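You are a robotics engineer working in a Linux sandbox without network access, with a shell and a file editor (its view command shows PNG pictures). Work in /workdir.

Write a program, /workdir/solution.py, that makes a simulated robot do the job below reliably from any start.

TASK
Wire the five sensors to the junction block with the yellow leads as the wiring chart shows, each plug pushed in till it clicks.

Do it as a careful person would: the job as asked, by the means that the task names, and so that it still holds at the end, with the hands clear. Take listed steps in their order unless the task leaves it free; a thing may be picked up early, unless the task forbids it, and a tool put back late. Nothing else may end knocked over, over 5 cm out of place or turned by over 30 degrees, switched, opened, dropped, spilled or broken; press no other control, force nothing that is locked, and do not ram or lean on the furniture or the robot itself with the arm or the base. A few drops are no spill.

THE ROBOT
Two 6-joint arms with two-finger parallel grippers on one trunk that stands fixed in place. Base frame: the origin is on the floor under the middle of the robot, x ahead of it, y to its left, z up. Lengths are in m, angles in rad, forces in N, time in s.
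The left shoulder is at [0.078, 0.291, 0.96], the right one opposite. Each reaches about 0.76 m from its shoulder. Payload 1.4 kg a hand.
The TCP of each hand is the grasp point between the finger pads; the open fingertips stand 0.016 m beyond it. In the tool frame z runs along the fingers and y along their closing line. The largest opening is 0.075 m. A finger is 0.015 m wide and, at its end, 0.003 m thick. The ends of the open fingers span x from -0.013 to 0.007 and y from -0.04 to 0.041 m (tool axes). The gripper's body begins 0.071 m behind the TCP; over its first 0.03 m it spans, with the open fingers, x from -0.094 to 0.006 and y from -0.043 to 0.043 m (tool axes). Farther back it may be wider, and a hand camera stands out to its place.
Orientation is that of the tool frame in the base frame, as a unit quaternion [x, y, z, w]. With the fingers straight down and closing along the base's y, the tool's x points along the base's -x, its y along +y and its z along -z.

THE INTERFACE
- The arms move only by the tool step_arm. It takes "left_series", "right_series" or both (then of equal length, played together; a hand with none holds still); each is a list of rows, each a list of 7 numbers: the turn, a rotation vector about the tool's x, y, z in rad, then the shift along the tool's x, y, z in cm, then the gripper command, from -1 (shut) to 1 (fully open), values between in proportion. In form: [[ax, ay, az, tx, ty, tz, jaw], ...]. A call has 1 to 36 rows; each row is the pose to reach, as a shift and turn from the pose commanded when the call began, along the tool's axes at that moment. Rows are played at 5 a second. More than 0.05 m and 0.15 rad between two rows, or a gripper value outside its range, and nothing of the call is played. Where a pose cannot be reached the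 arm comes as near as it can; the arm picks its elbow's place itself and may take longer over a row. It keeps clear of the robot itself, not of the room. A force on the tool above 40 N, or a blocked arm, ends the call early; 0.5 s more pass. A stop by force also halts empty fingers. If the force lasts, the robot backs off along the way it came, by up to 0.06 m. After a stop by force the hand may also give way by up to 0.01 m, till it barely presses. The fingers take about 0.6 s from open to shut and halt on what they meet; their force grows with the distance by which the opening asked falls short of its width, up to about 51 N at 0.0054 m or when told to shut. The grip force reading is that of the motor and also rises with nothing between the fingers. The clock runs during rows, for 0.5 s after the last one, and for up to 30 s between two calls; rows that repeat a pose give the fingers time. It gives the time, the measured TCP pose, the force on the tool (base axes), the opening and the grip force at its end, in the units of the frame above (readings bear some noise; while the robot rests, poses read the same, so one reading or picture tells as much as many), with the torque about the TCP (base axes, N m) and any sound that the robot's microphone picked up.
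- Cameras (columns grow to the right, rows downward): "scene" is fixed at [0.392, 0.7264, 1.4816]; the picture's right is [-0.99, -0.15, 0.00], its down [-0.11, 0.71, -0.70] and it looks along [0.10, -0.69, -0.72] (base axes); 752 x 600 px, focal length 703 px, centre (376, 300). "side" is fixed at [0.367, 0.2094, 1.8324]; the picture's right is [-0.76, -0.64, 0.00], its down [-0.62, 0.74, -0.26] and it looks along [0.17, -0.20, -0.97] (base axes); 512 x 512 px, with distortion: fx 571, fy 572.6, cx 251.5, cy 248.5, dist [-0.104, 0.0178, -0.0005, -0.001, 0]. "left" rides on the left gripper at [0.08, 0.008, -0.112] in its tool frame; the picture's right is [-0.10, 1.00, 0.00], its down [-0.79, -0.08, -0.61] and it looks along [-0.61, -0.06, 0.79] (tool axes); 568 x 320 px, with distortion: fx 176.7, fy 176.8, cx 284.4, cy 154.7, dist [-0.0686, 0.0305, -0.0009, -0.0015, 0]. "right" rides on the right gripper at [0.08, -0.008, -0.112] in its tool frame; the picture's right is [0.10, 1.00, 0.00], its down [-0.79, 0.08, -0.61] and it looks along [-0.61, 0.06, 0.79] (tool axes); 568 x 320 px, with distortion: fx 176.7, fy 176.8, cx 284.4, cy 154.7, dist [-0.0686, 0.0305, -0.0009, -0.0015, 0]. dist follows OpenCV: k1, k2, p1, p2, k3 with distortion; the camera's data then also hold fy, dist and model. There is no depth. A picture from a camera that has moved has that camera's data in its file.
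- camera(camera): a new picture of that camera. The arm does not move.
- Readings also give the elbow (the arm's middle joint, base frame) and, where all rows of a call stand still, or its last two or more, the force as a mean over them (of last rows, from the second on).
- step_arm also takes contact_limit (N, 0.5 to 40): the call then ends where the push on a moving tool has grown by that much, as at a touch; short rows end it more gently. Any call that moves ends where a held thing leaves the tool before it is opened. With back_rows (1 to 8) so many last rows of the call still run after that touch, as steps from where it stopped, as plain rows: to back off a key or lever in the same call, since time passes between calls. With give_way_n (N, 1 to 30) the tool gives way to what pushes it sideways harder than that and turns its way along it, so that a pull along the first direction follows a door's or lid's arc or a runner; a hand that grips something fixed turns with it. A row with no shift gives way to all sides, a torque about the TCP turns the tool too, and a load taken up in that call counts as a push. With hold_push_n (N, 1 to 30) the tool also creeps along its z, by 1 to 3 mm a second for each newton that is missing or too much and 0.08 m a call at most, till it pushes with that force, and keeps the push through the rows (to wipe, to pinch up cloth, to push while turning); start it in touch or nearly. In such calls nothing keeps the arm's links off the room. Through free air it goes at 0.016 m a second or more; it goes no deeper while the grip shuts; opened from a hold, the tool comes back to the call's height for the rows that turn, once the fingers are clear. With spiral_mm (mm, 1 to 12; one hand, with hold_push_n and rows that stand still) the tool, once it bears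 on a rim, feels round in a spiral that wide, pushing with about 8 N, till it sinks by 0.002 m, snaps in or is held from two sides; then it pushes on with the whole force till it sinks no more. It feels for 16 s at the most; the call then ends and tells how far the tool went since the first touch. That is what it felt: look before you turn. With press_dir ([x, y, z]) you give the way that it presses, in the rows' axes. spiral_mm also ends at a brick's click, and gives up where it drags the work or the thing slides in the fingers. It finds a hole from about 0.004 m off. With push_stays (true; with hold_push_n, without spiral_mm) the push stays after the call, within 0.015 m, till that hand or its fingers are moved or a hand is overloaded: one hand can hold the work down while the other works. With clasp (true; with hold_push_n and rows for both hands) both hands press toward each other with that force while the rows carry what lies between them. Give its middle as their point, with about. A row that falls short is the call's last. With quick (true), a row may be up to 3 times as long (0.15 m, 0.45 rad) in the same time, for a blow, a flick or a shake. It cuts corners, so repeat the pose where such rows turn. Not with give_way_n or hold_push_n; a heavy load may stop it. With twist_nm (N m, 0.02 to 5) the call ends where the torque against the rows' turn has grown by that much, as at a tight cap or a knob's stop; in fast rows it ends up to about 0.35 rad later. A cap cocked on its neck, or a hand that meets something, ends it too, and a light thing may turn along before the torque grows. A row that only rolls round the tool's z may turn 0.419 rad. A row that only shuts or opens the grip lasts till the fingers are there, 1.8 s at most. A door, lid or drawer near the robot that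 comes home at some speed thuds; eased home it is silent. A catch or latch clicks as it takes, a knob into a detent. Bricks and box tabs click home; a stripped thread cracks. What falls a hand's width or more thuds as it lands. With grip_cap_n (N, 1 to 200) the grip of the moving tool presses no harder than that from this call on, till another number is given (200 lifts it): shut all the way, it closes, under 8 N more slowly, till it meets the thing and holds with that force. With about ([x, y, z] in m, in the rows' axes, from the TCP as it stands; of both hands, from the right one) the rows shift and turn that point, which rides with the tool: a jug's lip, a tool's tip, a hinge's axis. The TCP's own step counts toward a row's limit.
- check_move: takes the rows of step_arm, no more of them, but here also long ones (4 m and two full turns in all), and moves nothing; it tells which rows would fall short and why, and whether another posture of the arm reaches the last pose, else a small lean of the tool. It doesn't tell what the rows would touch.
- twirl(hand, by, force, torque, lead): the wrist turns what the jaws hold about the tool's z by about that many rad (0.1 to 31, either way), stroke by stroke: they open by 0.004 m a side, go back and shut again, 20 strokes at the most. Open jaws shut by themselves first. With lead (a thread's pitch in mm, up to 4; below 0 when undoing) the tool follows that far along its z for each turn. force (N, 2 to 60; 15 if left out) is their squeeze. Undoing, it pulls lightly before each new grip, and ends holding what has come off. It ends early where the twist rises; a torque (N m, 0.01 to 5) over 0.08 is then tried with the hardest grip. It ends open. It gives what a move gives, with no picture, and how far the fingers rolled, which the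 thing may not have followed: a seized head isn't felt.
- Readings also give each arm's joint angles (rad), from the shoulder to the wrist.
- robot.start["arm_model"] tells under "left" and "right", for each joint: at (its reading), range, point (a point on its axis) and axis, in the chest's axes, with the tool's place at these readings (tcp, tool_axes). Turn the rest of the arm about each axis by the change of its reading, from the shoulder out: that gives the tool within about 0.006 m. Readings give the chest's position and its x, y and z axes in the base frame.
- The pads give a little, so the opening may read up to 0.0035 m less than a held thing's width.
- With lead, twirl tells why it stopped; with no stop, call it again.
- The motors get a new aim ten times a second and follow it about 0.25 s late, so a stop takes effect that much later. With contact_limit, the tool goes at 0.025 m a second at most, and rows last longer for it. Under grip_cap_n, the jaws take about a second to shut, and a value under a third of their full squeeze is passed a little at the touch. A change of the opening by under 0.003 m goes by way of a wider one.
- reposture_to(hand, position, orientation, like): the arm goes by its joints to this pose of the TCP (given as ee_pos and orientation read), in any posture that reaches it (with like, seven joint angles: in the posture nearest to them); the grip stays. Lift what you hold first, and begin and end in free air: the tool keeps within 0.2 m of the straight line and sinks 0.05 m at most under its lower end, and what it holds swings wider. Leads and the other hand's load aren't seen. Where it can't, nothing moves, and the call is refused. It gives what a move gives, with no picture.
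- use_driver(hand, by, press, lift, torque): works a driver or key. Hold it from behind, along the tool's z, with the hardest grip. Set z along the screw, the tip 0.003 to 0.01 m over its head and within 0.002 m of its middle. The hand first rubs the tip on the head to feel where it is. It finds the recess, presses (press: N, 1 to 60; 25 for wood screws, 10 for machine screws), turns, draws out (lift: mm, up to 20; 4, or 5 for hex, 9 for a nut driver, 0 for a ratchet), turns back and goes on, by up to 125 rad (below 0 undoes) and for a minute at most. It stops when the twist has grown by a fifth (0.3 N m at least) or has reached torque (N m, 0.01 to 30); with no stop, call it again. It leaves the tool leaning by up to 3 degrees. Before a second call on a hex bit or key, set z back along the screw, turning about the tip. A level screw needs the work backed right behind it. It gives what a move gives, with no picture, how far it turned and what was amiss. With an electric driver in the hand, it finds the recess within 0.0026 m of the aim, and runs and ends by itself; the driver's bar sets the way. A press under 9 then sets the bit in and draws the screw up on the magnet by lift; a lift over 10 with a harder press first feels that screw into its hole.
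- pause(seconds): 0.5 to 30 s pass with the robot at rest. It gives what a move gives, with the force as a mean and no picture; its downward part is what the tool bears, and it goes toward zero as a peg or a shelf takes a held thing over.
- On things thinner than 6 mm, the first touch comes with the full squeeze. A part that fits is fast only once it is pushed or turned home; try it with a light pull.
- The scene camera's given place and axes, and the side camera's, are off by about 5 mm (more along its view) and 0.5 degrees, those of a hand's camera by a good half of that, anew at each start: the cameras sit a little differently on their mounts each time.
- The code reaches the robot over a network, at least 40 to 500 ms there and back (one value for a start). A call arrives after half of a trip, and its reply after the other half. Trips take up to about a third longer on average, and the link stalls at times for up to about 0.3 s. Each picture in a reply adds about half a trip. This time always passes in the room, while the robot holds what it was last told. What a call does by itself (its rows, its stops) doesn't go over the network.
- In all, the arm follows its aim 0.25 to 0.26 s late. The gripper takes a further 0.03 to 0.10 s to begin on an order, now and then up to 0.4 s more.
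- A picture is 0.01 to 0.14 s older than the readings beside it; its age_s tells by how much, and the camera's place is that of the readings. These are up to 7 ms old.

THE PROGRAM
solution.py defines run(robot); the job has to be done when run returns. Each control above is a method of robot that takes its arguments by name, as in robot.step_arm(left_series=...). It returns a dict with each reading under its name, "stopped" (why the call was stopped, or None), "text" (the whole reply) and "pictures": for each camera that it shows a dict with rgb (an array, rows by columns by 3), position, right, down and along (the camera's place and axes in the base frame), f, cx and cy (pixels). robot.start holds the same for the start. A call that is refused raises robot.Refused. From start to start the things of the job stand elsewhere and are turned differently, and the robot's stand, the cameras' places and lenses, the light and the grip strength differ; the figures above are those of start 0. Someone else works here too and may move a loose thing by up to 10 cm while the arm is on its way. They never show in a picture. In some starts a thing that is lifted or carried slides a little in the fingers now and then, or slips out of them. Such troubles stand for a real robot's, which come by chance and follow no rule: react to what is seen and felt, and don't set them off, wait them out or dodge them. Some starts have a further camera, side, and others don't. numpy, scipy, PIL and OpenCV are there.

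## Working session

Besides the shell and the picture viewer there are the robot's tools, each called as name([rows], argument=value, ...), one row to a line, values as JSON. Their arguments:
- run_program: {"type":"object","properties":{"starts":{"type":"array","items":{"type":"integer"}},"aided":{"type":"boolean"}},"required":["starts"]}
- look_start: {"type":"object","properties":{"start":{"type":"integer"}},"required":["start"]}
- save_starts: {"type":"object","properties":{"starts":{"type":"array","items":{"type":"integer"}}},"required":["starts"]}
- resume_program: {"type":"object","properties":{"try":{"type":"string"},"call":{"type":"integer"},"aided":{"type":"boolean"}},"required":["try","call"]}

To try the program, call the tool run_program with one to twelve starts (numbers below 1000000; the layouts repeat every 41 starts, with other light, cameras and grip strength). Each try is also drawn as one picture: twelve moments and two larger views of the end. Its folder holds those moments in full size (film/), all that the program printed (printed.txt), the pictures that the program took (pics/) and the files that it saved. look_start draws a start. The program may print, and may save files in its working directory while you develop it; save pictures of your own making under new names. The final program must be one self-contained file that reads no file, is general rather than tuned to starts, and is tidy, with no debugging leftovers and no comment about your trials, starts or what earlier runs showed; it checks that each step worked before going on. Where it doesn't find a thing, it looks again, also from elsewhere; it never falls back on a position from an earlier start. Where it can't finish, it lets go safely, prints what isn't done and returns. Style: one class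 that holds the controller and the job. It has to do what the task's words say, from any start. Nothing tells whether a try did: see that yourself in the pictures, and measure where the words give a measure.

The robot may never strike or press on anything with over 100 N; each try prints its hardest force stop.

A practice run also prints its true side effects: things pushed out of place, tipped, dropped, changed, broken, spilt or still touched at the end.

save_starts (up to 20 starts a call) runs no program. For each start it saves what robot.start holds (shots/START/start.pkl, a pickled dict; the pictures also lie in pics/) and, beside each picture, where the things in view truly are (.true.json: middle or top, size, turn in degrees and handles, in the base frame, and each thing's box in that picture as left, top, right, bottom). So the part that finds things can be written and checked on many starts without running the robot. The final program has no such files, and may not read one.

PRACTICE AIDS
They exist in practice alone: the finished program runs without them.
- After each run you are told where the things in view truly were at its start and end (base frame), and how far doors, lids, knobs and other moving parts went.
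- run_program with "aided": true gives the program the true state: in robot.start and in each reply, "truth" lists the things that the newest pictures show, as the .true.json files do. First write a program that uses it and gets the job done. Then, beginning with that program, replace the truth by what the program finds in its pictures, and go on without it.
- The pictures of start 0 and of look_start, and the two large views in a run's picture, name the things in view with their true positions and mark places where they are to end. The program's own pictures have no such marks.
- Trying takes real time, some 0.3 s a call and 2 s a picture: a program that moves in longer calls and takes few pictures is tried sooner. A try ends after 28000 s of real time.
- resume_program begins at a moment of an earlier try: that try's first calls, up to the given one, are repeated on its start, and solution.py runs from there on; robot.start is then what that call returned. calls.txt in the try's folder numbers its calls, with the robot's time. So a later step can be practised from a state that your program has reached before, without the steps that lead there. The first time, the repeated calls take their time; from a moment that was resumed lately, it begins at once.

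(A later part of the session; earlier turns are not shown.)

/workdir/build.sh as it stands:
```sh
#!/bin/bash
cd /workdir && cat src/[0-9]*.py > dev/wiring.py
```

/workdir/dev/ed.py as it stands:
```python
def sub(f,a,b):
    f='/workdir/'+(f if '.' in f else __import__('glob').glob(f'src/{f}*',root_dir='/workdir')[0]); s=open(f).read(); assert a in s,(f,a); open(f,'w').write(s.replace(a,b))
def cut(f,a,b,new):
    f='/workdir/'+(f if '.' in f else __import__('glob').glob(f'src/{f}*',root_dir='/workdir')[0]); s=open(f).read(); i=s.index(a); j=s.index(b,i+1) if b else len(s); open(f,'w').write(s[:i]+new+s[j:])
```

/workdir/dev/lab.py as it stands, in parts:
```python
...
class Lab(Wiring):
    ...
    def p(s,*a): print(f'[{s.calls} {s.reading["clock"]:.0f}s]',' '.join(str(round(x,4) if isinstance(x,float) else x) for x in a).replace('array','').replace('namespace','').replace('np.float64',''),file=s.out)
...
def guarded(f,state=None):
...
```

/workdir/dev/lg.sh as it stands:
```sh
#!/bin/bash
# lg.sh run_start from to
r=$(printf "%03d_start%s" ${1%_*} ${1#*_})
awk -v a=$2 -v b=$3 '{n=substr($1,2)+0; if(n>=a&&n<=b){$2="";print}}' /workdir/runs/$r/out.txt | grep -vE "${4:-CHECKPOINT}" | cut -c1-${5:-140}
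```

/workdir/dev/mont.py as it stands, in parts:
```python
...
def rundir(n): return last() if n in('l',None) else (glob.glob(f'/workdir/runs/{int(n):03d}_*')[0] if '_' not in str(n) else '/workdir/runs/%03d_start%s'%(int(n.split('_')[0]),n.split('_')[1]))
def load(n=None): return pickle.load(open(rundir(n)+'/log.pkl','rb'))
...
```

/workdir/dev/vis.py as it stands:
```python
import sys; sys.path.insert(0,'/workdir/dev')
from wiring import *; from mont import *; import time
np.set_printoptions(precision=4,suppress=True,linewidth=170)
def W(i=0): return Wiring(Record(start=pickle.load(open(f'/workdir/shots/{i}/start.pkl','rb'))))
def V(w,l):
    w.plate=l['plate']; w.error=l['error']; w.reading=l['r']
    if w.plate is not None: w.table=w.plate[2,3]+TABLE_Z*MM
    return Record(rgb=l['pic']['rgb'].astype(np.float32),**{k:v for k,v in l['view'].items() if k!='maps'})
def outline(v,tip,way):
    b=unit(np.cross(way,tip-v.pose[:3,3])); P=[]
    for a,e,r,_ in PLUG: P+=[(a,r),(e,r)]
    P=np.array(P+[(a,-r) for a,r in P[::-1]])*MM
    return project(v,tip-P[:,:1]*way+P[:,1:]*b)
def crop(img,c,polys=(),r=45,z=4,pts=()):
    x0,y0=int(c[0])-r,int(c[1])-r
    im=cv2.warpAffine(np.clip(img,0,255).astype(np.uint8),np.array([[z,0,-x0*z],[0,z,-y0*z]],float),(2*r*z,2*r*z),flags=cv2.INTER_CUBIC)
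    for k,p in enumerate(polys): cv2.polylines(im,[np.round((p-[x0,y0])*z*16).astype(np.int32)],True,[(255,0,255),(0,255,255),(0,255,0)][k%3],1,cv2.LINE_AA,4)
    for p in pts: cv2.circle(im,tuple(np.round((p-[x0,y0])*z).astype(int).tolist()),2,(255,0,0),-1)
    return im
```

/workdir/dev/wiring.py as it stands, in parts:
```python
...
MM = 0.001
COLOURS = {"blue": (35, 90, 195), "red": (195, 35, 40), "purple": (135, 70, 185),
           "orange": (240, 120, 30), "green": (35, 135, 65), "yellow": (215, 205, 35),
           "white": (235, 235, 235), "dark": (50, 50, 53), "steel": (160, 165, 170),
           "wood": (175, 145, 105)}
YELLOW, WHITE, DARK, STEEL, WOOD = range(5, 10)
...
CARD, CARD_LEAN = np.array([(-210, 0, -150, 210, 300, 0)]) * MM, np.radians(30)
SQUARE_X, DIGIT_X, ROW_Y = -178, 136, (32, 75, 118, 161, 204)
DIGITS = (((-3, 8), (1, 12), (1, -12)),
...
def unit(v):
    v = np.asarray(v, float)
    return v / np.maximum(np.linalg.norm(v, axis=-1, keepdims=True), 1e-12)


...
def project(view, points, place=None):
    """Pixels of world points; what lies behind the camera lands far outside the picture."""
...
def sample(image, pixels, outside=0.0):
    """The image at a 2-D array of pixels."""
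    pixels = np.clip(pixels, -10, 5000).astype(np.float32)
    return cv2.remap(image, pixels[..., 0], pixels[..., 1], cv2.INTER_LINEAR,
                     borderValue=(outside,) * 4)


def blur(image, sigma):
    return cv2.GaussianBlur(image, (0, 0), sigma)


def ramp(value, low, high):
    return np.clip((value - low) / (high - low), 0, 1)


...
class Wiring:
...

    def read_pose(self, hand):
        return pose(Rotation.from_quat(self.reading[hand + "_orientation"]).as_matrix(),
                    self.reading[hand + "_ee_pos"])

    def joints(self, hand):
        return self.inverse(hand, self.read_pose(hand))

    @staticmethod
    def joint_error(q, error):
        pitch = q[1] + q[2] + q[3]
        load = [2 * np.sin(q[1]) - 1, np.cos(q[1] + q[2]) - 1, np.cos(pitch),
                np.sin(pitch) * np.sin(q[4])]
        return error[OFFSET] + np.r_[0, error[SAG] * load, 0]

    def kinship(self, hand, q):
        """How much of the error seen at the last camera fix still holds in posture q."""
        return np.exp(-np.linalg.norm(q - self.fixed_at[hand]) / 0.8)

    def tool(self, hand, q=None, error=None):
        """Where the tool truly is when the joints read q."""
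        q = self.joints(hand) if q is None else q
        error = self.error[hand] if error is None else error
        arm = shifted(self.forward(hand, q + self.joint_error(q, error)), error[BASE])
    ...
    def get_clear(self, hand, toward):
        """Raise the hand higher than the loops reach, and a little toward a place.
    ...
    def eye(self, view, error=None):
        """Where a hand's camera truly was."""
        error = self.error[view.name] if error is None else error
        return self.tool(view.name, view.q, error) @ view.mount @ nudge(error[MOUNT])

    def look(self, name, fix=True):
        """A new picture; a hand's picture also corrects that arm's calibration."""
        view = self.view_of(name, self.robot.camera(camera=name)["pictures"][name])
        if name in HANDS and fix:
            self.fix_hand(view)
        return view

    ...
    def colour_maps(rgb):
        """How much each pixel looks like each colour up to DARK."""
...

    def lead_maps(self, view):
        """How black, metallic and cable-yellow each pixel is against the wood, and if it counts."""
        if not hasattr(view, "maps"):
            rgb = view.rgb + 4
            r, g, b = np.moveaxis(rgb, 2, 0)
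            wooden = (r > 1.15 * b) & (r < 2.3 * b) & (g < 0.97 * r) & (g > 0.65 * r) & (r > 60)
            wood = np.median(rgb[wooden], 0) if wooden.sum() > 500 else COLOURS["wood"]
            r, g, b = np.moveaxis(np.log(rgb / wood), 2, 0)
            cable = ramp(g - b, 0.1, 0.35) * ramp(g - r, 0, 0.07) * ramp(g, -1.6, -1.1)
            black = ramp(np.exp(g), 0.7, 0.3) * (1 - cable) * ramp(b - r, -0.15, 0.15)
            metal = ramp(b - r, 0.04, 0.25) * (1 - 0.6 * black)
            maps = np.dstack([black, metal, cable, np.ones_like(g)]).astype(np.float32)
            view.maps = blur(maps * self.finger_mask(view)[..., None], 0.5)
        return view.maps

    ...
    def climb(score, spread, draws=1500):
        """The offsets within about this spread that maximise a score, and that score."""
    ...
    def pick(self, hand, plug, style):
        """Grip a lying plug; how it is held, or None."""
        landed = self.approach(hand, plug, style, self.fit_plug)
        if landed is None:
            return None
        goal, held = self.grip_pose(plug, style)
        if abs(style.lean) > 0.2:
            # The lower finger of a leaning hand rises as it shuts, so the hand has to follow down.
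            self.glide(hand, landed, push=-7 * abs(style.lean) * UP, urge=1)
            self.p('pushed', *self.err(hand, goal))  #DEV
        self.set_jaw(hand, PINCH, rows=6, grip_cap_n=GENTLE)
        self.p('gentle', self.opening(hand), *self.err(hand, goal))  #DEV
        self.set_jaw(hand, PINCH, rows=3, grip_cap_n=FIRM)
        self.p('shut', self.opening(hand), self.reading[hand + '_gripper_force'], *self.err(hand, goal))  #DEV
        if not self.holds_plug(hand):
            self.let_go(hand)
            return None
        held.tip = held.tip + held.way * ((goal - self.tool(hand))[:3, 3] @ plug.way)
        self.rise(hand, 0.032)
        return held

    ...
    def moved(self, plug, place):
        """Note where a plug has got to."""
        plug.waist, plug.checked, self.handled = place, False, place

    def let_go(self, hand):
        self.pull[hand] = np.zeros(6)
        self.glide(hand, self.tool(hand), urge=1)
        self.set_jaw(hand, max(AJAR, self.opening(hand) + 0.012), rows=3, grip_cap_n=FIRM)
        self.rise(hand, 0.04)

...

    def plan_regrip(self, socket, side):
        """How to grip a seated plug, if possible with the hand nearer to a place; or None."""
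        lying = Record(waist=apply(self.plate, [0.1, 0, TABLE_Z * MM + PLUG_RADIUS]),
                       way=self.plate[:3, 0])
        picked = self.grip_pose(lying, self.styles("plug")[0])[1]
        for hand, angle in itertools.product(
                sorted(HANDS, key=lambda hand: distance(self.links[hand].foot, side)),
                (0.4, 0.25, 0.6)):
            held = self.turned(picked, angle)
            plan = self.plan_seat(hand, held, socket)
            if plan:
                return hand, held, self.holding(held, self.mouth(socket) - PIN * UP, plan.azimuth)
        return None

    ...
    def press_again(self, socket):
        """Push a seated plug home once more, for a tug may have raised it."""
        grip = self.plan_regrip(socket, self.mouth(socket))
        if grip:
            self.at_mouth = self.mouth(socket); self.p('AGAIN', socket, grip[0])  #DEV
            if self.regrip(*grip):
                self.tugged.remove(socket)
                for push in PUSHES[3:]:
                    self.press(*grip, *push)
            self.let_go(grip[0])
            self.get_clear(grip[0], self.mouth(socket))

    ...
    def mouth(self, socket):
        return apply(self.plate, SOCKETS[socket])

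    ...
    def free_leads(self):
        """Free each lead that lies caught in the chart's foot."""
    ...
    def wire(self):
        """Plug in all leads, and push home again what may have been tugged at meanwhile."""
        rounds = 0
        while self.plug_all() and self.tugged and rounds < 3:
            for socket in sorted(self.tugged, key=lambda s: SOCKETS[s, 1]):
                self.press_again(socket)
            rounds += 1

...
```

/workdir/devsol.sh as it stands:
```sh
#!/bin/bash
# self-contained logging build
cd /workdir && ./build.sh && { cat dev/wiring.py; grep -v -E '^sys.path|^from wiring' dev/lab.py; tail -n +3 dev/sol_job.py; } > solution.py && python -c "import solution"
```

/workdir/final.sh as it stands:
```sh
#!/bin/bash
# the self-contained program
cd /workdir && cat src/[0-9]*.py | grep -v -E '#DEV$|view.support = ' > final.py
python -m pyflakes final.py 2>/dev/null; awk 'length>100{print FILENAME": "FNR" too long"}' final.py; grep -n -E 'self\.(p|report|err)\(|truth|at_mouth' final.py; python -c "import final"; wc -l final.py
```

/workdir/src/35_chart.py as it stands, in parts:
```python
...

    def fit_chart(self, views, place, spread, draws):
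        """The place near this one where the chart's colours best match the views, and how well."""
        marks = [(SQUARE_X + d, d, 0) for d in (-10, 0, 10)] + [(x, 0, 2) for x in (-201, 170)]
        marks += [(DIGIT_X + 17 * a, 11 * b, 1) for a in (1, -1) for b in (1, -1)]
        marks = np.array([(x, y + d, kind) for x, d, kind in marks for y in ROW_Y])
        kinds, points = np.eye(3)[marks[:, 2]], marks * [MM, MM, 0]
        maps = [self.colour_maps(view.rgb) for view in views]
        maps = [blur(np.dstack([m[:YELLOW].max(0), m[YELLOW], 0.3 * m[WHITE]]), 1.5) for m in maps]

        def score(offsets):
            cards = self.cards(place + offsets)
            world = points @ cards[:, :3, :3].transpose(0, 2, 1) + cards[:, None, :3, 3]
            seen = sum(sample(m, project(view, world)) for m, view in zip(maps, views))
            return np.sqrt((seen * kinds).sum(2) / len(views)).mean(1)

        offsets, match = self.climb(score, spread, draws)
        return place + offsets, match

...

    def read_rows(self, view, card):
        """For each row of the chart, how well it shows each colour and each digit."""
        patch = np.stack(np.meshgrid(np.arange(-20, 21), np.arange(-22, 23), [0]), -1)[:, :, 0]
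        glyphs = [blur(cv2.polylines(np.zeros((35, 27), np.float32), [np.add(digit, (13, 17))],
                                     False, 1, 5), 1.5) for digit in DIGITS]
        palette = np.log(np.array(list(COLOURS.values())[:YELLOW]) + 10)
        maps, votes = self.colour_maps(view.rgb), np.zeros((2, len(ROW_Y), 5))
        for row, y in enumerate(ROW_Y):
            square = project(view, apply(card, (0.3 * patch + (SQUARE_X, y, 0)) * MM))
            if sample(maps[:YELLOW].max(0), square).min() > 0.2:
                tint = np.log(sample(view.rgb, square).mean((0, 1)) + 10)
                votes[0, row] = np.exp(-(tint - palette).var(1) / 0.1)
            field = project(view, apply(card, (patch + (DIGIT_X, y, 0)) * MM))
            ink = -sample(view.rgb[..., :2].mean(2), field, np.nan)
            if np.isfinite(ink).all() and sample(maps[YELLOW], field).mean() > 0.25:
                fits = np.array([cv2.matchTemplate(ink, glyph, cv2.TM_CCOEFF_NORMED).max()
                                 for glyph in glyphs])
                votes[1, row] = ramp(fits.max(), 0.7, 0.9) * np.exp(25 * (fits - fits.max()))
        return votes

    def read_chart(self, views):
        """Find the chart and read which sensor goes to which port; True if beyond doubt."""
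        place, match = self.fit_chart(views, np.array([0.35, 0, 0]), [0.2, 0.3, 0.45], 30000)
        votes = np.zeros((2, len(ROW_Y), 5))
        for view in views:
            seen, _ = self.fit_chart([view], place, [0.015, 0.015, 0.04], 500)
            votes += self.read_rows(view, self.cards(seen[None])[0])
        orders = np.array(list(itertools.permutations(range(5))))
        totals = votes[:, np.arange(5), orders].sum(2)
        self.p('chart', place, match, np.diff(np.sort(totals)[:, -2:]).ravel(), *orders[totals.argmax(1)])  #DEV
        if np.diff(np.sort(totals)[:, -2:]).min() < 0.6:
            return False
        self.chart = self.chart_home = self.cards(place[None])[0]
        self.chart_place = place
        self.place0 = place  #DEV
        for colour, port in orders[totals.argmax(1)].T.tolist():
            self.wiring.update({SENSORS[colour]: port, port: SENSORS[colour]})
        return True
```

```bash
cd /workdir && python - <<'EOF'
import sys; sys.path.insert(0,'dev')
from ed import *
cut('35','    def fit_chart','    def read_rows','''    def marks_score(self, views):
        """A function that tells for poses of the chart how well its colours match these views."""
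        marks = [(SQUARE_X + d, d, 0) for d in (-10, 0, 10)] + [(x, 0, 2) for x in (-201, 170)]
        marks += [(DIGIT_X + 17 * a, 11 * b, 1) for a in (1, -1) for b in (1, -1)]
        marks = np.array([(x, y + d, kind) for x, d, kind in marks for y in ROW_Y])
        kinds, points = np.eye(3)[marks[:, 2]], marks * [MM, MM, 0]
        maps = [self.colour_maps(view.rgb) for view in views]
        maps = [blur(np.dstack([m[:YELLOW].max(0), m[YELLOW], 0.3 * m[WHITE]]), 1.5) for m in maps]

        def score(cards):
            world = points @ cards[:, :3, :3].transpose(0, 2, 1) + cards[:, None, :3, 3]
            seen = sum(sample(m, project(view, world)) for m, view in zip(maps, views))
            return np.sqrt((seen * kinds).sum(2) / len(views)).mean(1)

        return score

    def outline_score(self, view):
        """The like for the chart's outline against the wood, which shows from any side."""
        red, _, blue = self.wood_colour(view)
        warmth = np.log((view.rgb[..., 0] + 4) / (view.rgb[..., 2] + 4)) / np.log(red / blue)
        wood = blur(ramp(warmth, 0.4, 0.75).astype(np.float32), 1.5)

        def score(cards):
            corners = project(view, CARD_CORNERS @ cards[:, :3, :3].transpose(0, 2, 1)
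                              + cards[:, None, :3, 3])
            first, last = (corners[:, ends] for ends in CARD_EDGES.T)
            out = unit((last - first)[..., ::-1] * [1, -1])
            out *= np.sign(((first - corners.mean(1)[:, None]) * out).sum(2))[..., None]
            edges = np.linspace(first, last, 14)[1:-1]
            outside, inside = (sample(wood, np.hstack(edges + by * out)) for by in (3, -3))
            return np.maximum(outside - inside, 0).mean(1)

        return score

    def fit_chart(self, scores, place, spread, draws):
        """The place near this one where the chart gets the most from these scores, and how much."""
        def total(offsets):
            cards = self.cards(place + offsets)
            return sum(score(cards) for score in scores)

        offsets, match = self.climb(total, spread, draws)
        return place + offsets, match

    def follow_chart(self):
        """Find the chart again with the fixed cameras, in case it has moved."""
        views = [self.look(name) for name in self.cameras]
        scores = [self.marks_score(views), *map(self.outline_score, views)]
        place, match = self.fit_chart(scores, self.chart_place, [0.03, 0.03, 0.12], 1500)
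        farther, better = self.fit_chart(scores, place, [0.12, 0.12, 0.6], 15000)
        self.chart_place = farther if better > 1.1 * match else place
        self.chart = self.cards(self.chart_place[None])[0]
        self.p('follow', np.round(1000 * (self.chart_place - self.place0)), round(match, 2), round(better, 2))  #DEV

''')
sub('35','''        place, match = self.fit_chart(views, np.array([0.35, 0, 0]), [0.2, 0.3, 0.45], 30000)
''','''        place, match = self.fit_chart([self.marks_score(views)], np.array([0.35, 0, 0]),
                                      [0.2, 0.3, 0.45], 30000)
''')
sub('35','self.fit_chart([view], place,','self.fit_chart([self.marks_score([view])], place,')
sub('40','''    def lead_maps(self, view):''','''    @staticmethod
    def wood_colour(view):
        """The table's colour in a view."""
        r, g, b = np.moveaxis(view.rgb + 4, 2, 0)
        wooden = (r > 1.15 * b) & (r < 2.3 * b) & (g < 0.97 * r) & (g > 0.65 * r) & (r > 60)
        return np.median(view.rgb[wooden] + 4, 0) if wooden.sum() > 500 else COLOURS["wood"]

    def lead_maps(self, view):''')
cut('40','''            rgb = view.rgb + 4
''','''            cable = ramp(g - b''','''            r, g, b = np.moveaxis(np.log((view.rgb + 4) / self.wood_colour(view)), 2, 0)
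''')
sub('00','''SQUARE_X, DIGIT_X''','''CARD_CORNERS = np.array([(x, *yz) for x in (-210, 210) for yz in ((0, 0), (300, 0), (95, -165))]) * MM
CARD_EDGES = np.array([(0, 1), (0, 2), (3, 4), (3, 5), (0, 3), (1, 4), (2, 5)])
SQUARE_X, DIGIT_X''')
sub('00','''CARD_CORNERS = np.array([(x, *yz) for x in (-210, 210) for yz in ((0, 0), (300, 0), (95, -165))]) * MM
''','''CARD_CORNERS = np.array([(x, y, z) for x in (-210, 210)
                         for y, z in ((0, 0), (300, 0), (95, -165))]) * MM
''')
EOF
grep -n "follow_chart\|fit_chart" src/*.py; grep -n "match" src/35_chart.py; ./build.sh
cat > t75.py <<'EOF'
import sys,glob,os,json,re; sys.path.insert(0,'dev')
os.environ['OMP_NUM_THREADS']='1'; os.environ['OPENBLAS_NUM_THREADS']='1'
from vis import *
cv2.setNumThreads(1)
from multiprocessing import Pool
def job(r):
    L=[l for l in load(r) if l['cam'] in ('scene','side') and l['plate'] is not None]
    T=open(rundir(r)+'/out.txt').read().splitlines()
    line=[x for x in T if ' chart [' in x][-1]
    place0=np.array(line.split('[')[2].split(']')[0].split(),float)
    ev=[(int(x.split('[')[1].split()[0]),x.split('] ',1)[1]) for x in T if '] follow' in x or 'chart lost' in x]
    out=[]
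    cams=sorted({l['cam'] for l in L})
    for use in [cams]+([[c] for c in cams] if len(cams)>1 else []):
        w=W(); w.chart_place=w.place0=place0; w.p=lambda *a:None; D=[]; s=''
        for c,t in ev:
            vs={l['cam']:V(w,l) for l in L if c-2<int(l['tag'].split()[0])<=c and l['cam'] in use}
            if not vs: continue
            w.cameras=vs; w.look=vs.get; w.follow_chart()
            d=1000*(w.chart_place-place0)
            if 'follow' in t: D.append(d-np.array(t.split('[')[1].split(']')[0].split(),float))
            else: s+=f' lost{c}:{np.round(d).astype(int)}'
        D=np.array(D).reshape(-1,3)
        out.append(f'{r} {use} n{len(D)} '+(f'min {np.round(D.min(0))} max {np.round(D.max(0))}' if len(D) else '')+s)
    return out
if __name__=='__main__':
    with Pool(2) as P:
        for o in P.imap(job,sys.argv[1:]): print('\n'.join(o))
EOF
time python t75.py 64_518 57_26 57_29 58_39 58_40 59_86 59_97 59_99 59_101 64_507 64_511 64_531 64_537
```

```text
src/35_chart.py:46:    def fit_chart(self, scores, place, spread, draws):
src/35_chart.py:55:    def follow_chart(self):
src/35_chart.py:59:        place, match = self.fit_chart(scores, self.chart_place, [0.03, 0.03, 0.12], 1500)
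src/35_chart.py:60:        farther, better = self.fit_chart(scores, place, [0.12, 0.12, 0.6], 15000)
src/35_chart.py:87:        place, match = self.fit_chart([self.marks_score(views)], np.array([0.35, 0, 0]),
src/35_chart.py:91:            seen, _ = self.fit_chart([self.marks_score([view])], place, [0.015, 0.015, 0.04], 500)
src/65_free.py:67:            self.follow_chart()
src/65_free.py:101:                self.follow_chart()
src/65_free.py:109:        self.follow_chart()
src/65_free.py:177:        self.follow_chart()
src/65_free.py:188:            self.follow_chart()
13:        """A function that tells for poses of the chart how well its colours match these views."""
52:        offsets, match = self.climb(total, spread, draws)
53:        return place + offsets, match
59:        place, match = self.fit_chart(scores, self.chart_place, [0.03, 0.03, 0.12], 1500)
61:        self.chart_place = farther if better > 1.1 * match else place
63:        self.p('follow', np.round(1000 * (self.chart_place - self.place0)), round(match, 2), round(better, 2))  #DEV
80:                fits = np.array([cv2.matchTemplate(ink, glyph, cv2.TM_CCOEFF_NORMED).max()
87:        place, match = self.fit_chart([self.marks_score(views)], np.array([0.35, 0, 0]),
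95:        self.p('chart', place, match, np.diff(np.sort(totals)[:, -2:]).ravel(), *orders[totals.argmax(1)])  #DEV
64_518 ['scene'] n0  lost45:[-38  -1 170] lost47:[-53   5 220] lost49:[-68  14 257] lost51:[-85  22 294] lost58:[-79  27 265] lost59:[-79  27 263]
57_26 ['scene', 'side'] n29 min [-3. -3. -6.] max [ 7. -0. 27.]
57_26 ['scene'] n29 min [-1. -2.  8.] max [11.  1. 47.]
57_26 ['side'] n29 min [ -3.  -3. -11.] max [ 7. -0. 23.]
57_29 ['scene', 'side'] n6 min [-2. -4. -0.] max [-1. -3.  1.]
57_29 ['scene'] n6 min [-2. -2. -2.] max [-1. -2.  0.]
57_29 ['side'] n6 min [-1. -3. -0.] max [-0. -2.  1.]
58_39 ['scene'] n6 min [-4. -5. -4.] max [-3. -5. -1.]
58_40 ['scene', 'side'] n6 min [-1. -5.  4.] max [ 1. -3. 14.]
58_40 ['scene'] n6 min [ 3. 11.  4.] max [ 4. 11.  5.]
58_40 ['side'] n6 min [-1. -4.  1.] max [-0. -4.  3.]
59_86 ['scene', 'side'] n23 min [-3. -0. -2.] max [-2.  1.  4.]
59_86 ['scene'] n23 min [-2. -1. -2.] max [-1. -0.  9.]
59_86 ['side'] n23 min [-2.  1. -5.] max [-1.  2.  1.]
59_97 ['scene', 'side'] n15 min [ -4.  -2. -10.] max [-1. -0. -4.]
59_97 ['scene'] n15 min [-4. -3. -4.] max [-2. -1. -1.]
59_97 ['side'] n15 min [ 1. -2. -4.] max [ 1. -0. -0.]
59_99 ['scene', 'side'] n6 min [-4.  3. -1.] max [-4.  3.  0.]
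59_99 ['scene'] n6 min [-4.  1.  2.] max [-3.  2.  4.]
59_99 ['side'] n6 min [-1.  3. -1.] max [-1.  3. -0.]
59_101 ['scene', 'side'] n14 min [ -3.  -1. -23.] max [ 1.  1. -3.]
59_101 ['scene'] n14 min [-7. -4. -2.] max [-1.  1. 22.]
59_101 ['side'] n14 min [ -2.  -2. -18.] max [3. 1. 3.]
64_507 ['scene'] n19 min [-4. -4.  2.] max [-2. -1. 10.]
64_511 ['scene', 'side'] n15 min [-1. -1. -6.] max [1. 3. 0.]
64_511 ['scene'] n15 min [-5. -1. -4.] max [ 1. 12. -1.]
64_511 ['side'] n15 min [ -0.   1. -20.] max [7. 3. 2.]
64_531 ['scene', 'side'] n6 min [-2. -4.  3.] max [-1. -4.  4.]
64_531 ['scene'] n6 min [-2. -4.  3.] max [-2. -4.  5.]
64_531 ['side'] n6 min [-0. -2. -3.] max [ 0. -2. -0.]
64_537 ['scene'] n13 min [-1.  2. -4.] max [0. 4. 0.]
real	1m9.954s
user	2m2.092s
sys	0m12.415s
```

```bash
cd /workdir && python - <<'EOF'
import sys; sys.path.insert(0,'dev')
from ed import *
sub('50','''    def plan_regrip(self, socket, side):''','''    def leave(self, hand, socket):
        """Let go of a seated plug; by feel where its lead's loop may lie over the hand."""
        self.let_go(hand)
        if self.wiring[socket] in self.seated:
            self.get_clear(hand, self.mouth(socket))

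    def plan_regrip(self, socket, side):''')
sub('50','''            self.let_go(grip[0])
            self.get_clear(grip[0], self.mouth(socket))''','''            self.leave(grip[0], socket)''')
sub('70','''                self.let_go(hand)
                self.wall_misses /= 2''','''                self.leave(hand, socket)
                self.wall_misses /= 2''')
EOF
./build.sh; ls runs/064_start507/*.pkl | sed 's/.*state_//' | sort -n | head -12 | tr '\n' ' '; dev/lg.sh 64_507 228 300 'press|pick fit|look' 150 | head -50
```

```text
runs/064_start507/log.pkl 26.pkl 39.pkl 186.pkl 187.pkl 231.pkl 282.pkl 296.pkl 348.pkl 415.pkl 479.pkl 536.pkl [231  CHECKPOINT None
[232  survey 1 sure margin 30 1s
[232  PLUG 7 [ 0.1413 0.2603 -0.0255] [-0.2821 0.9594 0. ] ('left', (0.0), 0.25, (-0.13))
[241  landed [-0.4 1.4 0.1] [ 0.1 -0.1 0.4] [ 5.9 -2.5 2.5]
[242  gentle 0.0136 [-1.3 1.1 -0.9] [0.1 0. 0.2]
[243  shut 0.0127 59.5 [-1.3 1. -0.9] [0.1 0. 0.2]
[244  lifted est [30.6 0. 19.1] 76 0 tilt 90
[245  seen est [31.6 -1.2 16.2] 81 0.25 tilt 95
[245  pivot plan (7, 0, 0.38)
[256  pivot 3.2 [20.2 10.8 2.6 -0.4 -0.8] 4.7
[258  flat est [11. -1.2 42.2] 22 0 tilt 0
[261  walled est [12. -0.6 43.2] 27 0.2 tilt 5
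[265  over est [12. -0.6 43.2] 27 0.2 tilt 1
[265  again est [13.1 -0.5 42. ] 29 0.24 tilt 3
[274  touch est [12. -0.6 43.2] 27 0.2 tilt 0
[277  >> step_arm heard: snap
[282  >> step_arm heard: pop, pop
[282  CHECKPOINT None
[283  FAINT 0 0.012920434
[283  UNSEATED 0
[283  survey 1 UNSURE margin 0 1s
[286  >> step_arm heard: thud
[293  survey 5 UNSURE 54,214:m0.37l10 margin 2 8s
[293  SHIFT [ 0.0541 0.2138 -0.0255] 'left' ((3.141592653589793), 0, (0.0)) [ 0.14 0.3 -0.0255] [0.2594 0.9658 0. ]
[296  CHECKPOINT None
[297  FAINT 7 0.045831677
[297  UNSEATED 7
[297  survey 1 UNSURE 51,208:m0.37l3 single 2s
```

```bash
cd /workdir && cp solution.py sol_dev_062.py && cat > solution.py <<'EOF'
import sys; sys.path.insert(0,'/workdir/dev')
from lab import *
def job(w):
    w.cap=w.calls+5; w.wire()
run=guarded(job,'/workdir/runs/064_start507/state_231.pkl')
EOF
```

```text
(no output)
```

resume_program(try="064_start507", call=231)

```text
start 507: the program ran to its end; ended at 604 s after 90 calls; force stops 0; side effects: none; picture: runs/065_start507/film.png
truly, at the start (base frame, m): sensor lead middle [0.475, 0.039, 0.744]; sensor plug middle [0.49, 0.315, 0.747], turned -95.0 degrees; sensor plug middle [0.469, -0.237, 0.747], turned -1.0 degrees; sensor lead middle [0.515, 0.101, 0.743]; sensor plug middle [0.471, 0.374, 0.747], turned 9.0 degrees; sensor plug middle [0.559, -0.172, 0.747], turned 10.0 degrees; sensor lead middle [0.493, 0.113, 0.745]; sensor plug middle [0.532, 0.387, 0.747], turned -3.0 degrees; sensor plug middle [0.464, -0.161, 0.747], turned -96.0 degrees; sensor lead middle [0.632, -0.133, 0.743]; sensor plug middle [0.635, 0.144, 0.747], turned -5.0 degrees; sensor plug middle [0.633, -0.409, 0.747], turned -7.0 degrees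; sensor lead middle [0.674, -0.059, 0.745]; sensor plug middle [0.731, 0.211, 0.747], turned -7.0 degrees; sensor plug middle [0.605, -0.328, 0.747], turned -108.0 degrees; foot bush middle [0.397, -0.558, 0.755], turned 180.0 degrees
truly, at the end (base frame, m): sensor lead middle [0.475, 0.039, 0.744]; sensor plug middle [0.49, 0.315, 0.747], turned -96.0 degrees; sensor plug middle [0.469, -0.237, 0.747], turned -1.0 degrees; sensor lead middle [0.515, 0.101, 0.743]; sensor plug middle [0.471, 0.374, 0.747], turned 16.0 degrees; sensor plug middle [0.559, -0.173, 0.747], turned 21.0 degrees; sensor lead middle [0.493, 0.113, 0.745]; sensor plug middle [0.532, 0.387, 0.747], turned -3.0 degrees; sensor plug middle [0.464, -0.161, 0.747], turned -96.0 degrees; sensor lead middle [0.636, -0.135, 0.743]; sensor plug middle [0.616, 0.14, 0.747], turned 23.0 degrees; sensor plug middle [0.633, -0.411, 0.747], turned 7.0 degrees; sensor lead middle [0.491, 0.115, 0.814]; sensor plug middle [0.415, 0.154, 0.794], turned -85.0 degrees; sensor plug middle [0.414, 0.075, 0.785], turned 180.0 degrees; pump cover middle [0.1, 0.815, 0.747], turned -5.0 degrees
Traceback (most recent call last):
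  File "/workdir/dev/lab.py", line 101, in run
    try: f(w)
         ~^^^
  File "solution.py", line 4, in job
    w.cap=w.calls+5; w.wire()
                     ~~~~~~^^
  File "/workdir/dev/wiring.py", line 2345, in wire
    while self.plug_all() and self.tugged and rounds < 3:
          ~~~~~~~~~~~~~^^
  File "/workdir/dev/wiring.py", line 2337, in plug_all
    views = self.inspect()
  File "/workdir/dev/lab.py", line 43, in inspect
    if s.calls>getattr(s,'cap',1700): raise TimeoutError('call cap')
                                      ^^^^^^^^^^^^^^^^^^^^^^^^^^^^^^
TimeoutError: call cap
```

```bash
cd /workdir; dev/lg.sh 65_507 270 400 'press|pick fit|look' 250 | head -30; cat > solution.py <<'EOF'
import sys; sys.path.insert(0,'/workdir/dev')
from lab import *
def job(w):
    w.cap=400; w.free_leads()
run=guarded(job,'/workdir/runs/064_start518/state_26.pkl')
EOF
```

```text
[275  touch est [12.7 -0.5 42.2] 28 0.2 tilt 0
[279  >> step_arm heard: snap
[283  CLEAR 0.8
[288  felt [0.7 1.1 1.6 2.4 3.4]
[288  SHED -1.2 [-0.0244 0.1733 0.1282] [-1.4 -0.2 -9.6] [0.4, 0.13, 0.01]
[298  felt [0.2 0.1 0.4 0.9 0.8 0.9 3.2 4. ]
[298  SHED 1.2 [0.0438 0.1721 0.1209] [ 0.8 -1.3 -9.8] [0.01, -0.2, 0.04]
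[320  felt [0.6 0.6 0.6 0.8 0.7 0.8 0.6 0.5 0.3 0.5 0.6 0.6 0.6 0.6 0.8 0.9 0.5 0.3 1. 0.9]
[321  CHECKPOINT None
[321  Traceback (most recent call last):
```

resume_program(try="064_start518", call=26)

```text
start 518: the program ran to its end; ended at 289 s after 160 calls; force stops 0; side effects: none; picture: runs/066_start518/film.png
truly, at the start (base frame, m): sensor lead middle [0.394, 0.094, 0.743]; sensor plug middle [0.405, 0.371, 0.747], turned -1.0 degrees; sensor plug middle [0.383, -0.183, 0.747], turned -2.0 degrees; sensor lead middle [0.418, -0.147, 0.743]; sensor plug middle [0.44, 0.129, 0.747], turned -4.0 degrees; sensor plug middle [0.395, -0.423, 0.747], turned -4.0 degrees; sensor lead middle [0.471, -0.024, 0.743]; sensor plug middle [0.473, 0.253, 0.747], turned 1.0 degrees; sensor plug middle [0.47, -0.302, 0.747], turned 0.0 degrees; sensor lead middle [0.516, -0.135, 0.743]; sensor plug middle [0.501, 0.142, 0.747], turned 4.0 degrees; sensor plug middle [0.532, -0.411, 0.747], turned 7.0 degrees; sensor lead middle [0.594, -0.035, 0.745]; sensor plug middle [0.641, 0.238, 0.747], turned -10.0 degrees; sensor plug middle [0.538, -0.307, 0.747], turned 169.0 degrees; wiring chart middle [0.701, -0.098, 0.873], turned -85.0 degrees
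truly, at the end (base frame, m): sensor lead middle [0.394, 0.094, 0.743]; sensor plug middle [0.405, 0.371, 0.747], turned 1.0 degrees; sensor plug middle [0.383, -0.183, 0.747], turned 1.0 degrees; sensor lead middle [0.421, -0.147, 0.743]; sensor plug middle [0.465, 0.126, 0.747], turned 5.0 degrees; sensor plug middle [0.395, -0.423, 0.747], turned 3.0 degrees; sensor lead middle [0.48, -0.025, 0.743]; sensor plug middle [0.472, 0.25, 0.747], turned 2.0 degrees; sensor plug middle [0.47, -0.301, 0.747], turned -3.0 degrees; sensor lead middle [0.516, -0.135, 0.743]; sensor plug middle [0.501, 0.142, 0.747], turned 17.0 degrees; sensor plug middle [0.532, -0.411, 0.747], turned 13.0 degrees; sensor lead middle [0.529, 0.009, 0.752]; sensor plug middle [0.417, 0.143, 0.748], turned -6.0 degrees; sensor plug middle [0.523, -0.206, 0.747], turned 8.0 degrees; foot bush middle [0.297, -0.558, 0.755], turned 180.0 degrees
```

```bash
cd /workdir; dev/lg.sh 66_518 26 400 'press|pick fit|look|peel ' 150 | head -50; ./final.sh; python -m pyflakes final.py 2>&1 | head; awk 'length>100' final.py | head; grep -n "self\.p(\|#DEV\|self.report\|at_mouth\|place0\|self.log\b" final.py | head
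```

```text
[26  CHECKPOINT None
[27  survey 1 sure 1s
[27  FREE [ 0.3232 0.2418 -0.0255] [0.167 0.986 0. ] left ((0.0), 0, (-0.26), (0.39))
[40  landed [-1.2 0.4 -3.7] [0.1 0.5 0.2] [-0.4 -0.3 7.2]
[41  pushed [-1.6 -0.5 -3.4] [-0.1 0.4 0.1]
[42  gentle 0.0137 [-1.1 0.2 -4. ] [-0.1 0.1 0.1]
[43  shut 0.013 49.9 [-3.4 0.2 -4. ] [-0.1 0.5 -0.2]
[44  plan pull [ 0. 0.3 -0.6 0.0547 0.064 ]
[44  draw [-0.949 0.3153 0. ] 0.1366
[47  follow [-37. 1. 176.] 0.72 0.86
[61  follow [-37. 5. 173.] 0.85 0.85
[72  follow [-38. 8. 173.] 0.87 0.87
[83  follow [-37. 9. 175.] 0.87 0.87
[94  follow [-38. 10. 176.] 0.87 0.87
[105  follow [-37. 9. 176.] 0.87 0.87
[116  follow [-37. 9. 177.] 0.87 0.87
[127  follow [-35. 7. 184.] 0.86 0.86
[138  follow [-35. 8. 185.] 0.86 0.86
[149  follow [-35. 8. 187.] 0.85 0.85
[161  follow [-16. 3. 177.] 0.91 0.91
[161  peeled 1
[163  follow [-16. 3. 177.] 0.91 0.91
[165  follow [-16. 3. 177.] 0.92 0.92
[167  follow [-16. 3. 177.] 0.91 0.91
[169  follow [-16. 3. 177.] 0.91 0.91
[170  freed True [ 0.1 0.0996 -0.0255] [ 0.11 0.18 -0.016]
[177  follow [-16. 3. 177.] 0.91 0.91
[184  follow [15. 6. 52.] 1.13 1.13
[185  follow [15. 7. 52.] 1.13 1.13
[185  CHECKPOINT None
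[186  survey 1 sure 1s
2324 final.py
python3.13: No module named pyflakes
```

```bash
cd /workdir && grep "peel " runs/066_start518/out.txt | cut -c1-110 | awk 'NR%3==0 || NR>44'; cp final.py solution.py; python - <<'EOF'
import ast,sys,builtins,importlib.util,re
src=open('/workdir/solution.py').read()
t=ast.parse(src)
spec=importlib.util.spec_from_file_location('s','/workdir/solution.py'); m=importlib.util.module_from_spec(spec); spec.loader.exec_module(m)
# attributes of self that are neither methods nor assigned
assigned={n.attr for n in ast.walk(t) if isinstance(n,ast.Attribute) and isinstance(n.value,ast.Name) and n.value.id=='self' and isinstance(n.ctx,ast.Store)}
used={n.attr for n in ast.walk(t) if isinstance(n,ast.Attribute) and isinstance(n.value,ast.Name) and n.value.id=='self' and isinstance(n.ctx,ast.Load)}
print('undefined',used-assigned-set(dir(m.Wiring))); print('unused',(assigned|{k for k in vars(m.Wiring) if not k.startswith('__')})-used)
import symtable
def walk(s):
    for c in s.get_children():
        for y in c.get_symbols():
            if y.is_global() and not hasattr(m,y.get_name()) and not hasattr(builtins,y.get_name()): print('global?',c.get_name(),y.get_name())
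            if y.is_local() and not y.is_referenced() and c.get_type().value=='function' and y.get_name() not in('_','self') and not any(y.get_name() in [z.get_name() for z in d.get_symbols()] for d in c.get_children()): print('unused local',c.get_name(),y.get_name())
        walk(c)
walk(symtable.symtable(src,'s','exec'))
print([k for k in vars(m) if k.isupper() and len(re.findall(r'\b'+k+r'\b',src))<2])
EOF
```

```text
[56 126s] peel 4.6108 2.6996 0.1148 [-2.  -6.6 -4. ] [ 5.4 -0.9 -3. ] 0.013 0.0664 [-0.6319  0.287   0.7199]
[63 133s] peel 7.5779 5.6451 0.1187 [-0.3 -8.5 -3.9] [ 5.1 -1.3 -3.3] 0.013 0.0688 [-0.5982  0.2686  0.755 ]
[69 139s] peel 9.1147 7.426 0.1242 [-0.1 -9.1 -4. ] [ 6.1 -1.5 -4.6] 0.013 0.072 [-0.5547  0.2454  0.7951]
[76 146s] peel 11.0075 9.1134 0.13 [ 0.2 -9.8 -4.1] [ 7.6 -2.1 -4.4] 0.0126 0.0753 [-0.5178  0.2259  0.8251]
[82 152s] peel 11.1551 9.6509 0.1379 [ 0.1 -9.6 -4. ] [ 6.2 -0.5 -4.5] 0.0126 0.0784 [-0.469   0.2003  0.8602]
[89 159s] peel 11.2343 9.9294 0.1467 [ 0.  -9.4 -3.9] [ 8.2 -1.4 -5.5] 0.0126 0.0755 [-0.4245  0.1768  0.888 ]
[96 166s] peel 12.4146 10.6234 0.1554 [ 0.3 -9.8 -4.1] [ 8.2 -1.1 -5.1] 0.0126 0.0715 [-0.3909  0.159   0.9066
[102 172s] peel 13.1342 11.5497 0.1642 [  0.7 -10.1  -4.1] [ 7.9 -0.8 -5.2] 0.0126 0.0669 [-0.3555  0.1406  0.
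[109 179s] peel 13.5355 11.747 0.1748 [  0.7 -10.1  -3.9] [ 7.8  0.3 -4.9] 0.0126 0.0631 [-0.3207  0.1227  0.9
[115 185s] peel 13.9438 12.2792 0.1852 [  1.2 -10.2  -3.8] [10.1  0.2 -5.4] 0.0126 0.0614 [-0.2888  0.1063  0.
[122 192s] peel 13.9957 12.9552 0.1957 [  1.  -11.   -3.7] [ 9.5 -1.  -5. ] 0.0126 0.0553 [-0.2586  0.0905  0.
[129 198s] peel 15.2467 13.584 0.2066 [  1.6 -11.9  -3.7] [ 7.1  0.8 -6.3] 0.0126 0.0498 [-0.2415  0.0798  0.9
[135 205s] peel 16 13.6961 0.2168 [  1.5 -11.8  -3.4] [10.4  0.8 -7.1] 0.0126 0.046 [-0.2227  0.0701  0.9724]
[142 211s] peel 16 15.3389 0.2202 [  1.4 -11.5  -3.4] [11.9  0.6 -6.9] 0.0126 0.0451 [-0.2084  0.0624  0.976 ]
[148 217s] peel 16 14.8012 0.225 [  0.3 -11.4  -5.1] [13.6  0.1 -8.9] 0.0126 0.0441 [-0.2005  0.0583  0.978 ]
[151 220s] peel 16 15.2838 0.2249 [ -0.  -11.1  -5.1] [11.6  2.3 -8.8] 0.0126 0.0441 [-0.2006  0.0576  0.978 ]
[153 222s] peel 16 15.2354 0.2248 [ -0.  -11.1  -5.1] [10.5  1.5 -9.2] 0.0126 0.0441 [-0.2009  0.0577  0.9779]
[155 224s] peel 16 15.1725 0.2249 [ -0.1 -11.   -5.1] [11.5  1.7 -8. ] 0.0126 0.0441 [-0.2009  0.0578  0.9779]
[157 226s] peel 16 15.138 0.2251 [  0.1 -11.   -4.7] [11.8  1.1 -9.3] 0.0126 0.0441 [-0.2007  0.0576  0.978 ]
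undefined set()
unused {'work'}
unused local jacobian here
unused local tangle more
unused local play goal
unused local play start
unused local genexpr .0
unused local get_clear tipped
unused local genexpr .0
unused local genexpr .0
unused local plate_patches y
unused local plate_patches s
unused local plate_patches d
unused local match_colours sigma
unused local fix_hand error
unused local find_plate pixels
unused local genexpr .0
unused local genexpr .0
unused local genexpr .0
unused local genexpr .0
unused local genexpr .0
unused local read_chart match
unused local genexpr .0
unused local genexpr .0
unused local genexpr .0
unused local genexpr .0
unused local genexpr .0
unused local genexpr .0
unused local genexpr .0
unused local veiled face
unused local genexpr .0
unused local styles back
unused local styles radius
unused local styles toe
unused local genexpr .0
unused local genexpr .0
unused local genexpr .0
unused local genexpr .0
unused local genexpr .0
unused local regrets count
unused local regrets a
unused local genexpr .0
unused local clutter around
unused local genexpr .0
unused local genexpr .0
unused local genexpr .0
unused local plan_pull held
unused local plan_pull rotation
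unused local genexpr .0
unused local genexpr .0
unused local genexpr .0
unused local genexpr .0
unused local prepare start
unused local genexpr .0
unused local open_spots height
unused local leeway out
unused local genexpr .0
unused local genexpr .0
unused local genexpr .0
unused local movers plug
unused local movers tries
unused local genexpr .0
unused local next_sensor plain
unused local genexpr .0
unused local genexpr .0
unused local advance costs
unused local genexpr .0
[]
```

```bash
cd /workdir && python - <<'EOF'
import sys; sys.path.insert(0,'dev')
from ed import *
sub('35','''        place, match = self.fit_chart([self.marks_score(views)], np.array([0.35, 0, 0]),
                                      [0.2, 0.3, 0.45], 30000)''','''        place, _ = self.fit_chart([self.marks_score(views)], np.array([0.35, 0, 0]),
                                  [0.2, 0.3, 0.45], 30000)''')
sub('35',"self.p('chart', place, match,","self.p('chart', place, 0,")
EOF
./build.sh; ./final.sh; ./devsol.sh; cp -r src src_bak_067; python -c "import ast;ast.parse(open('solution.py').read())"
```

```text
2324 final.py
```

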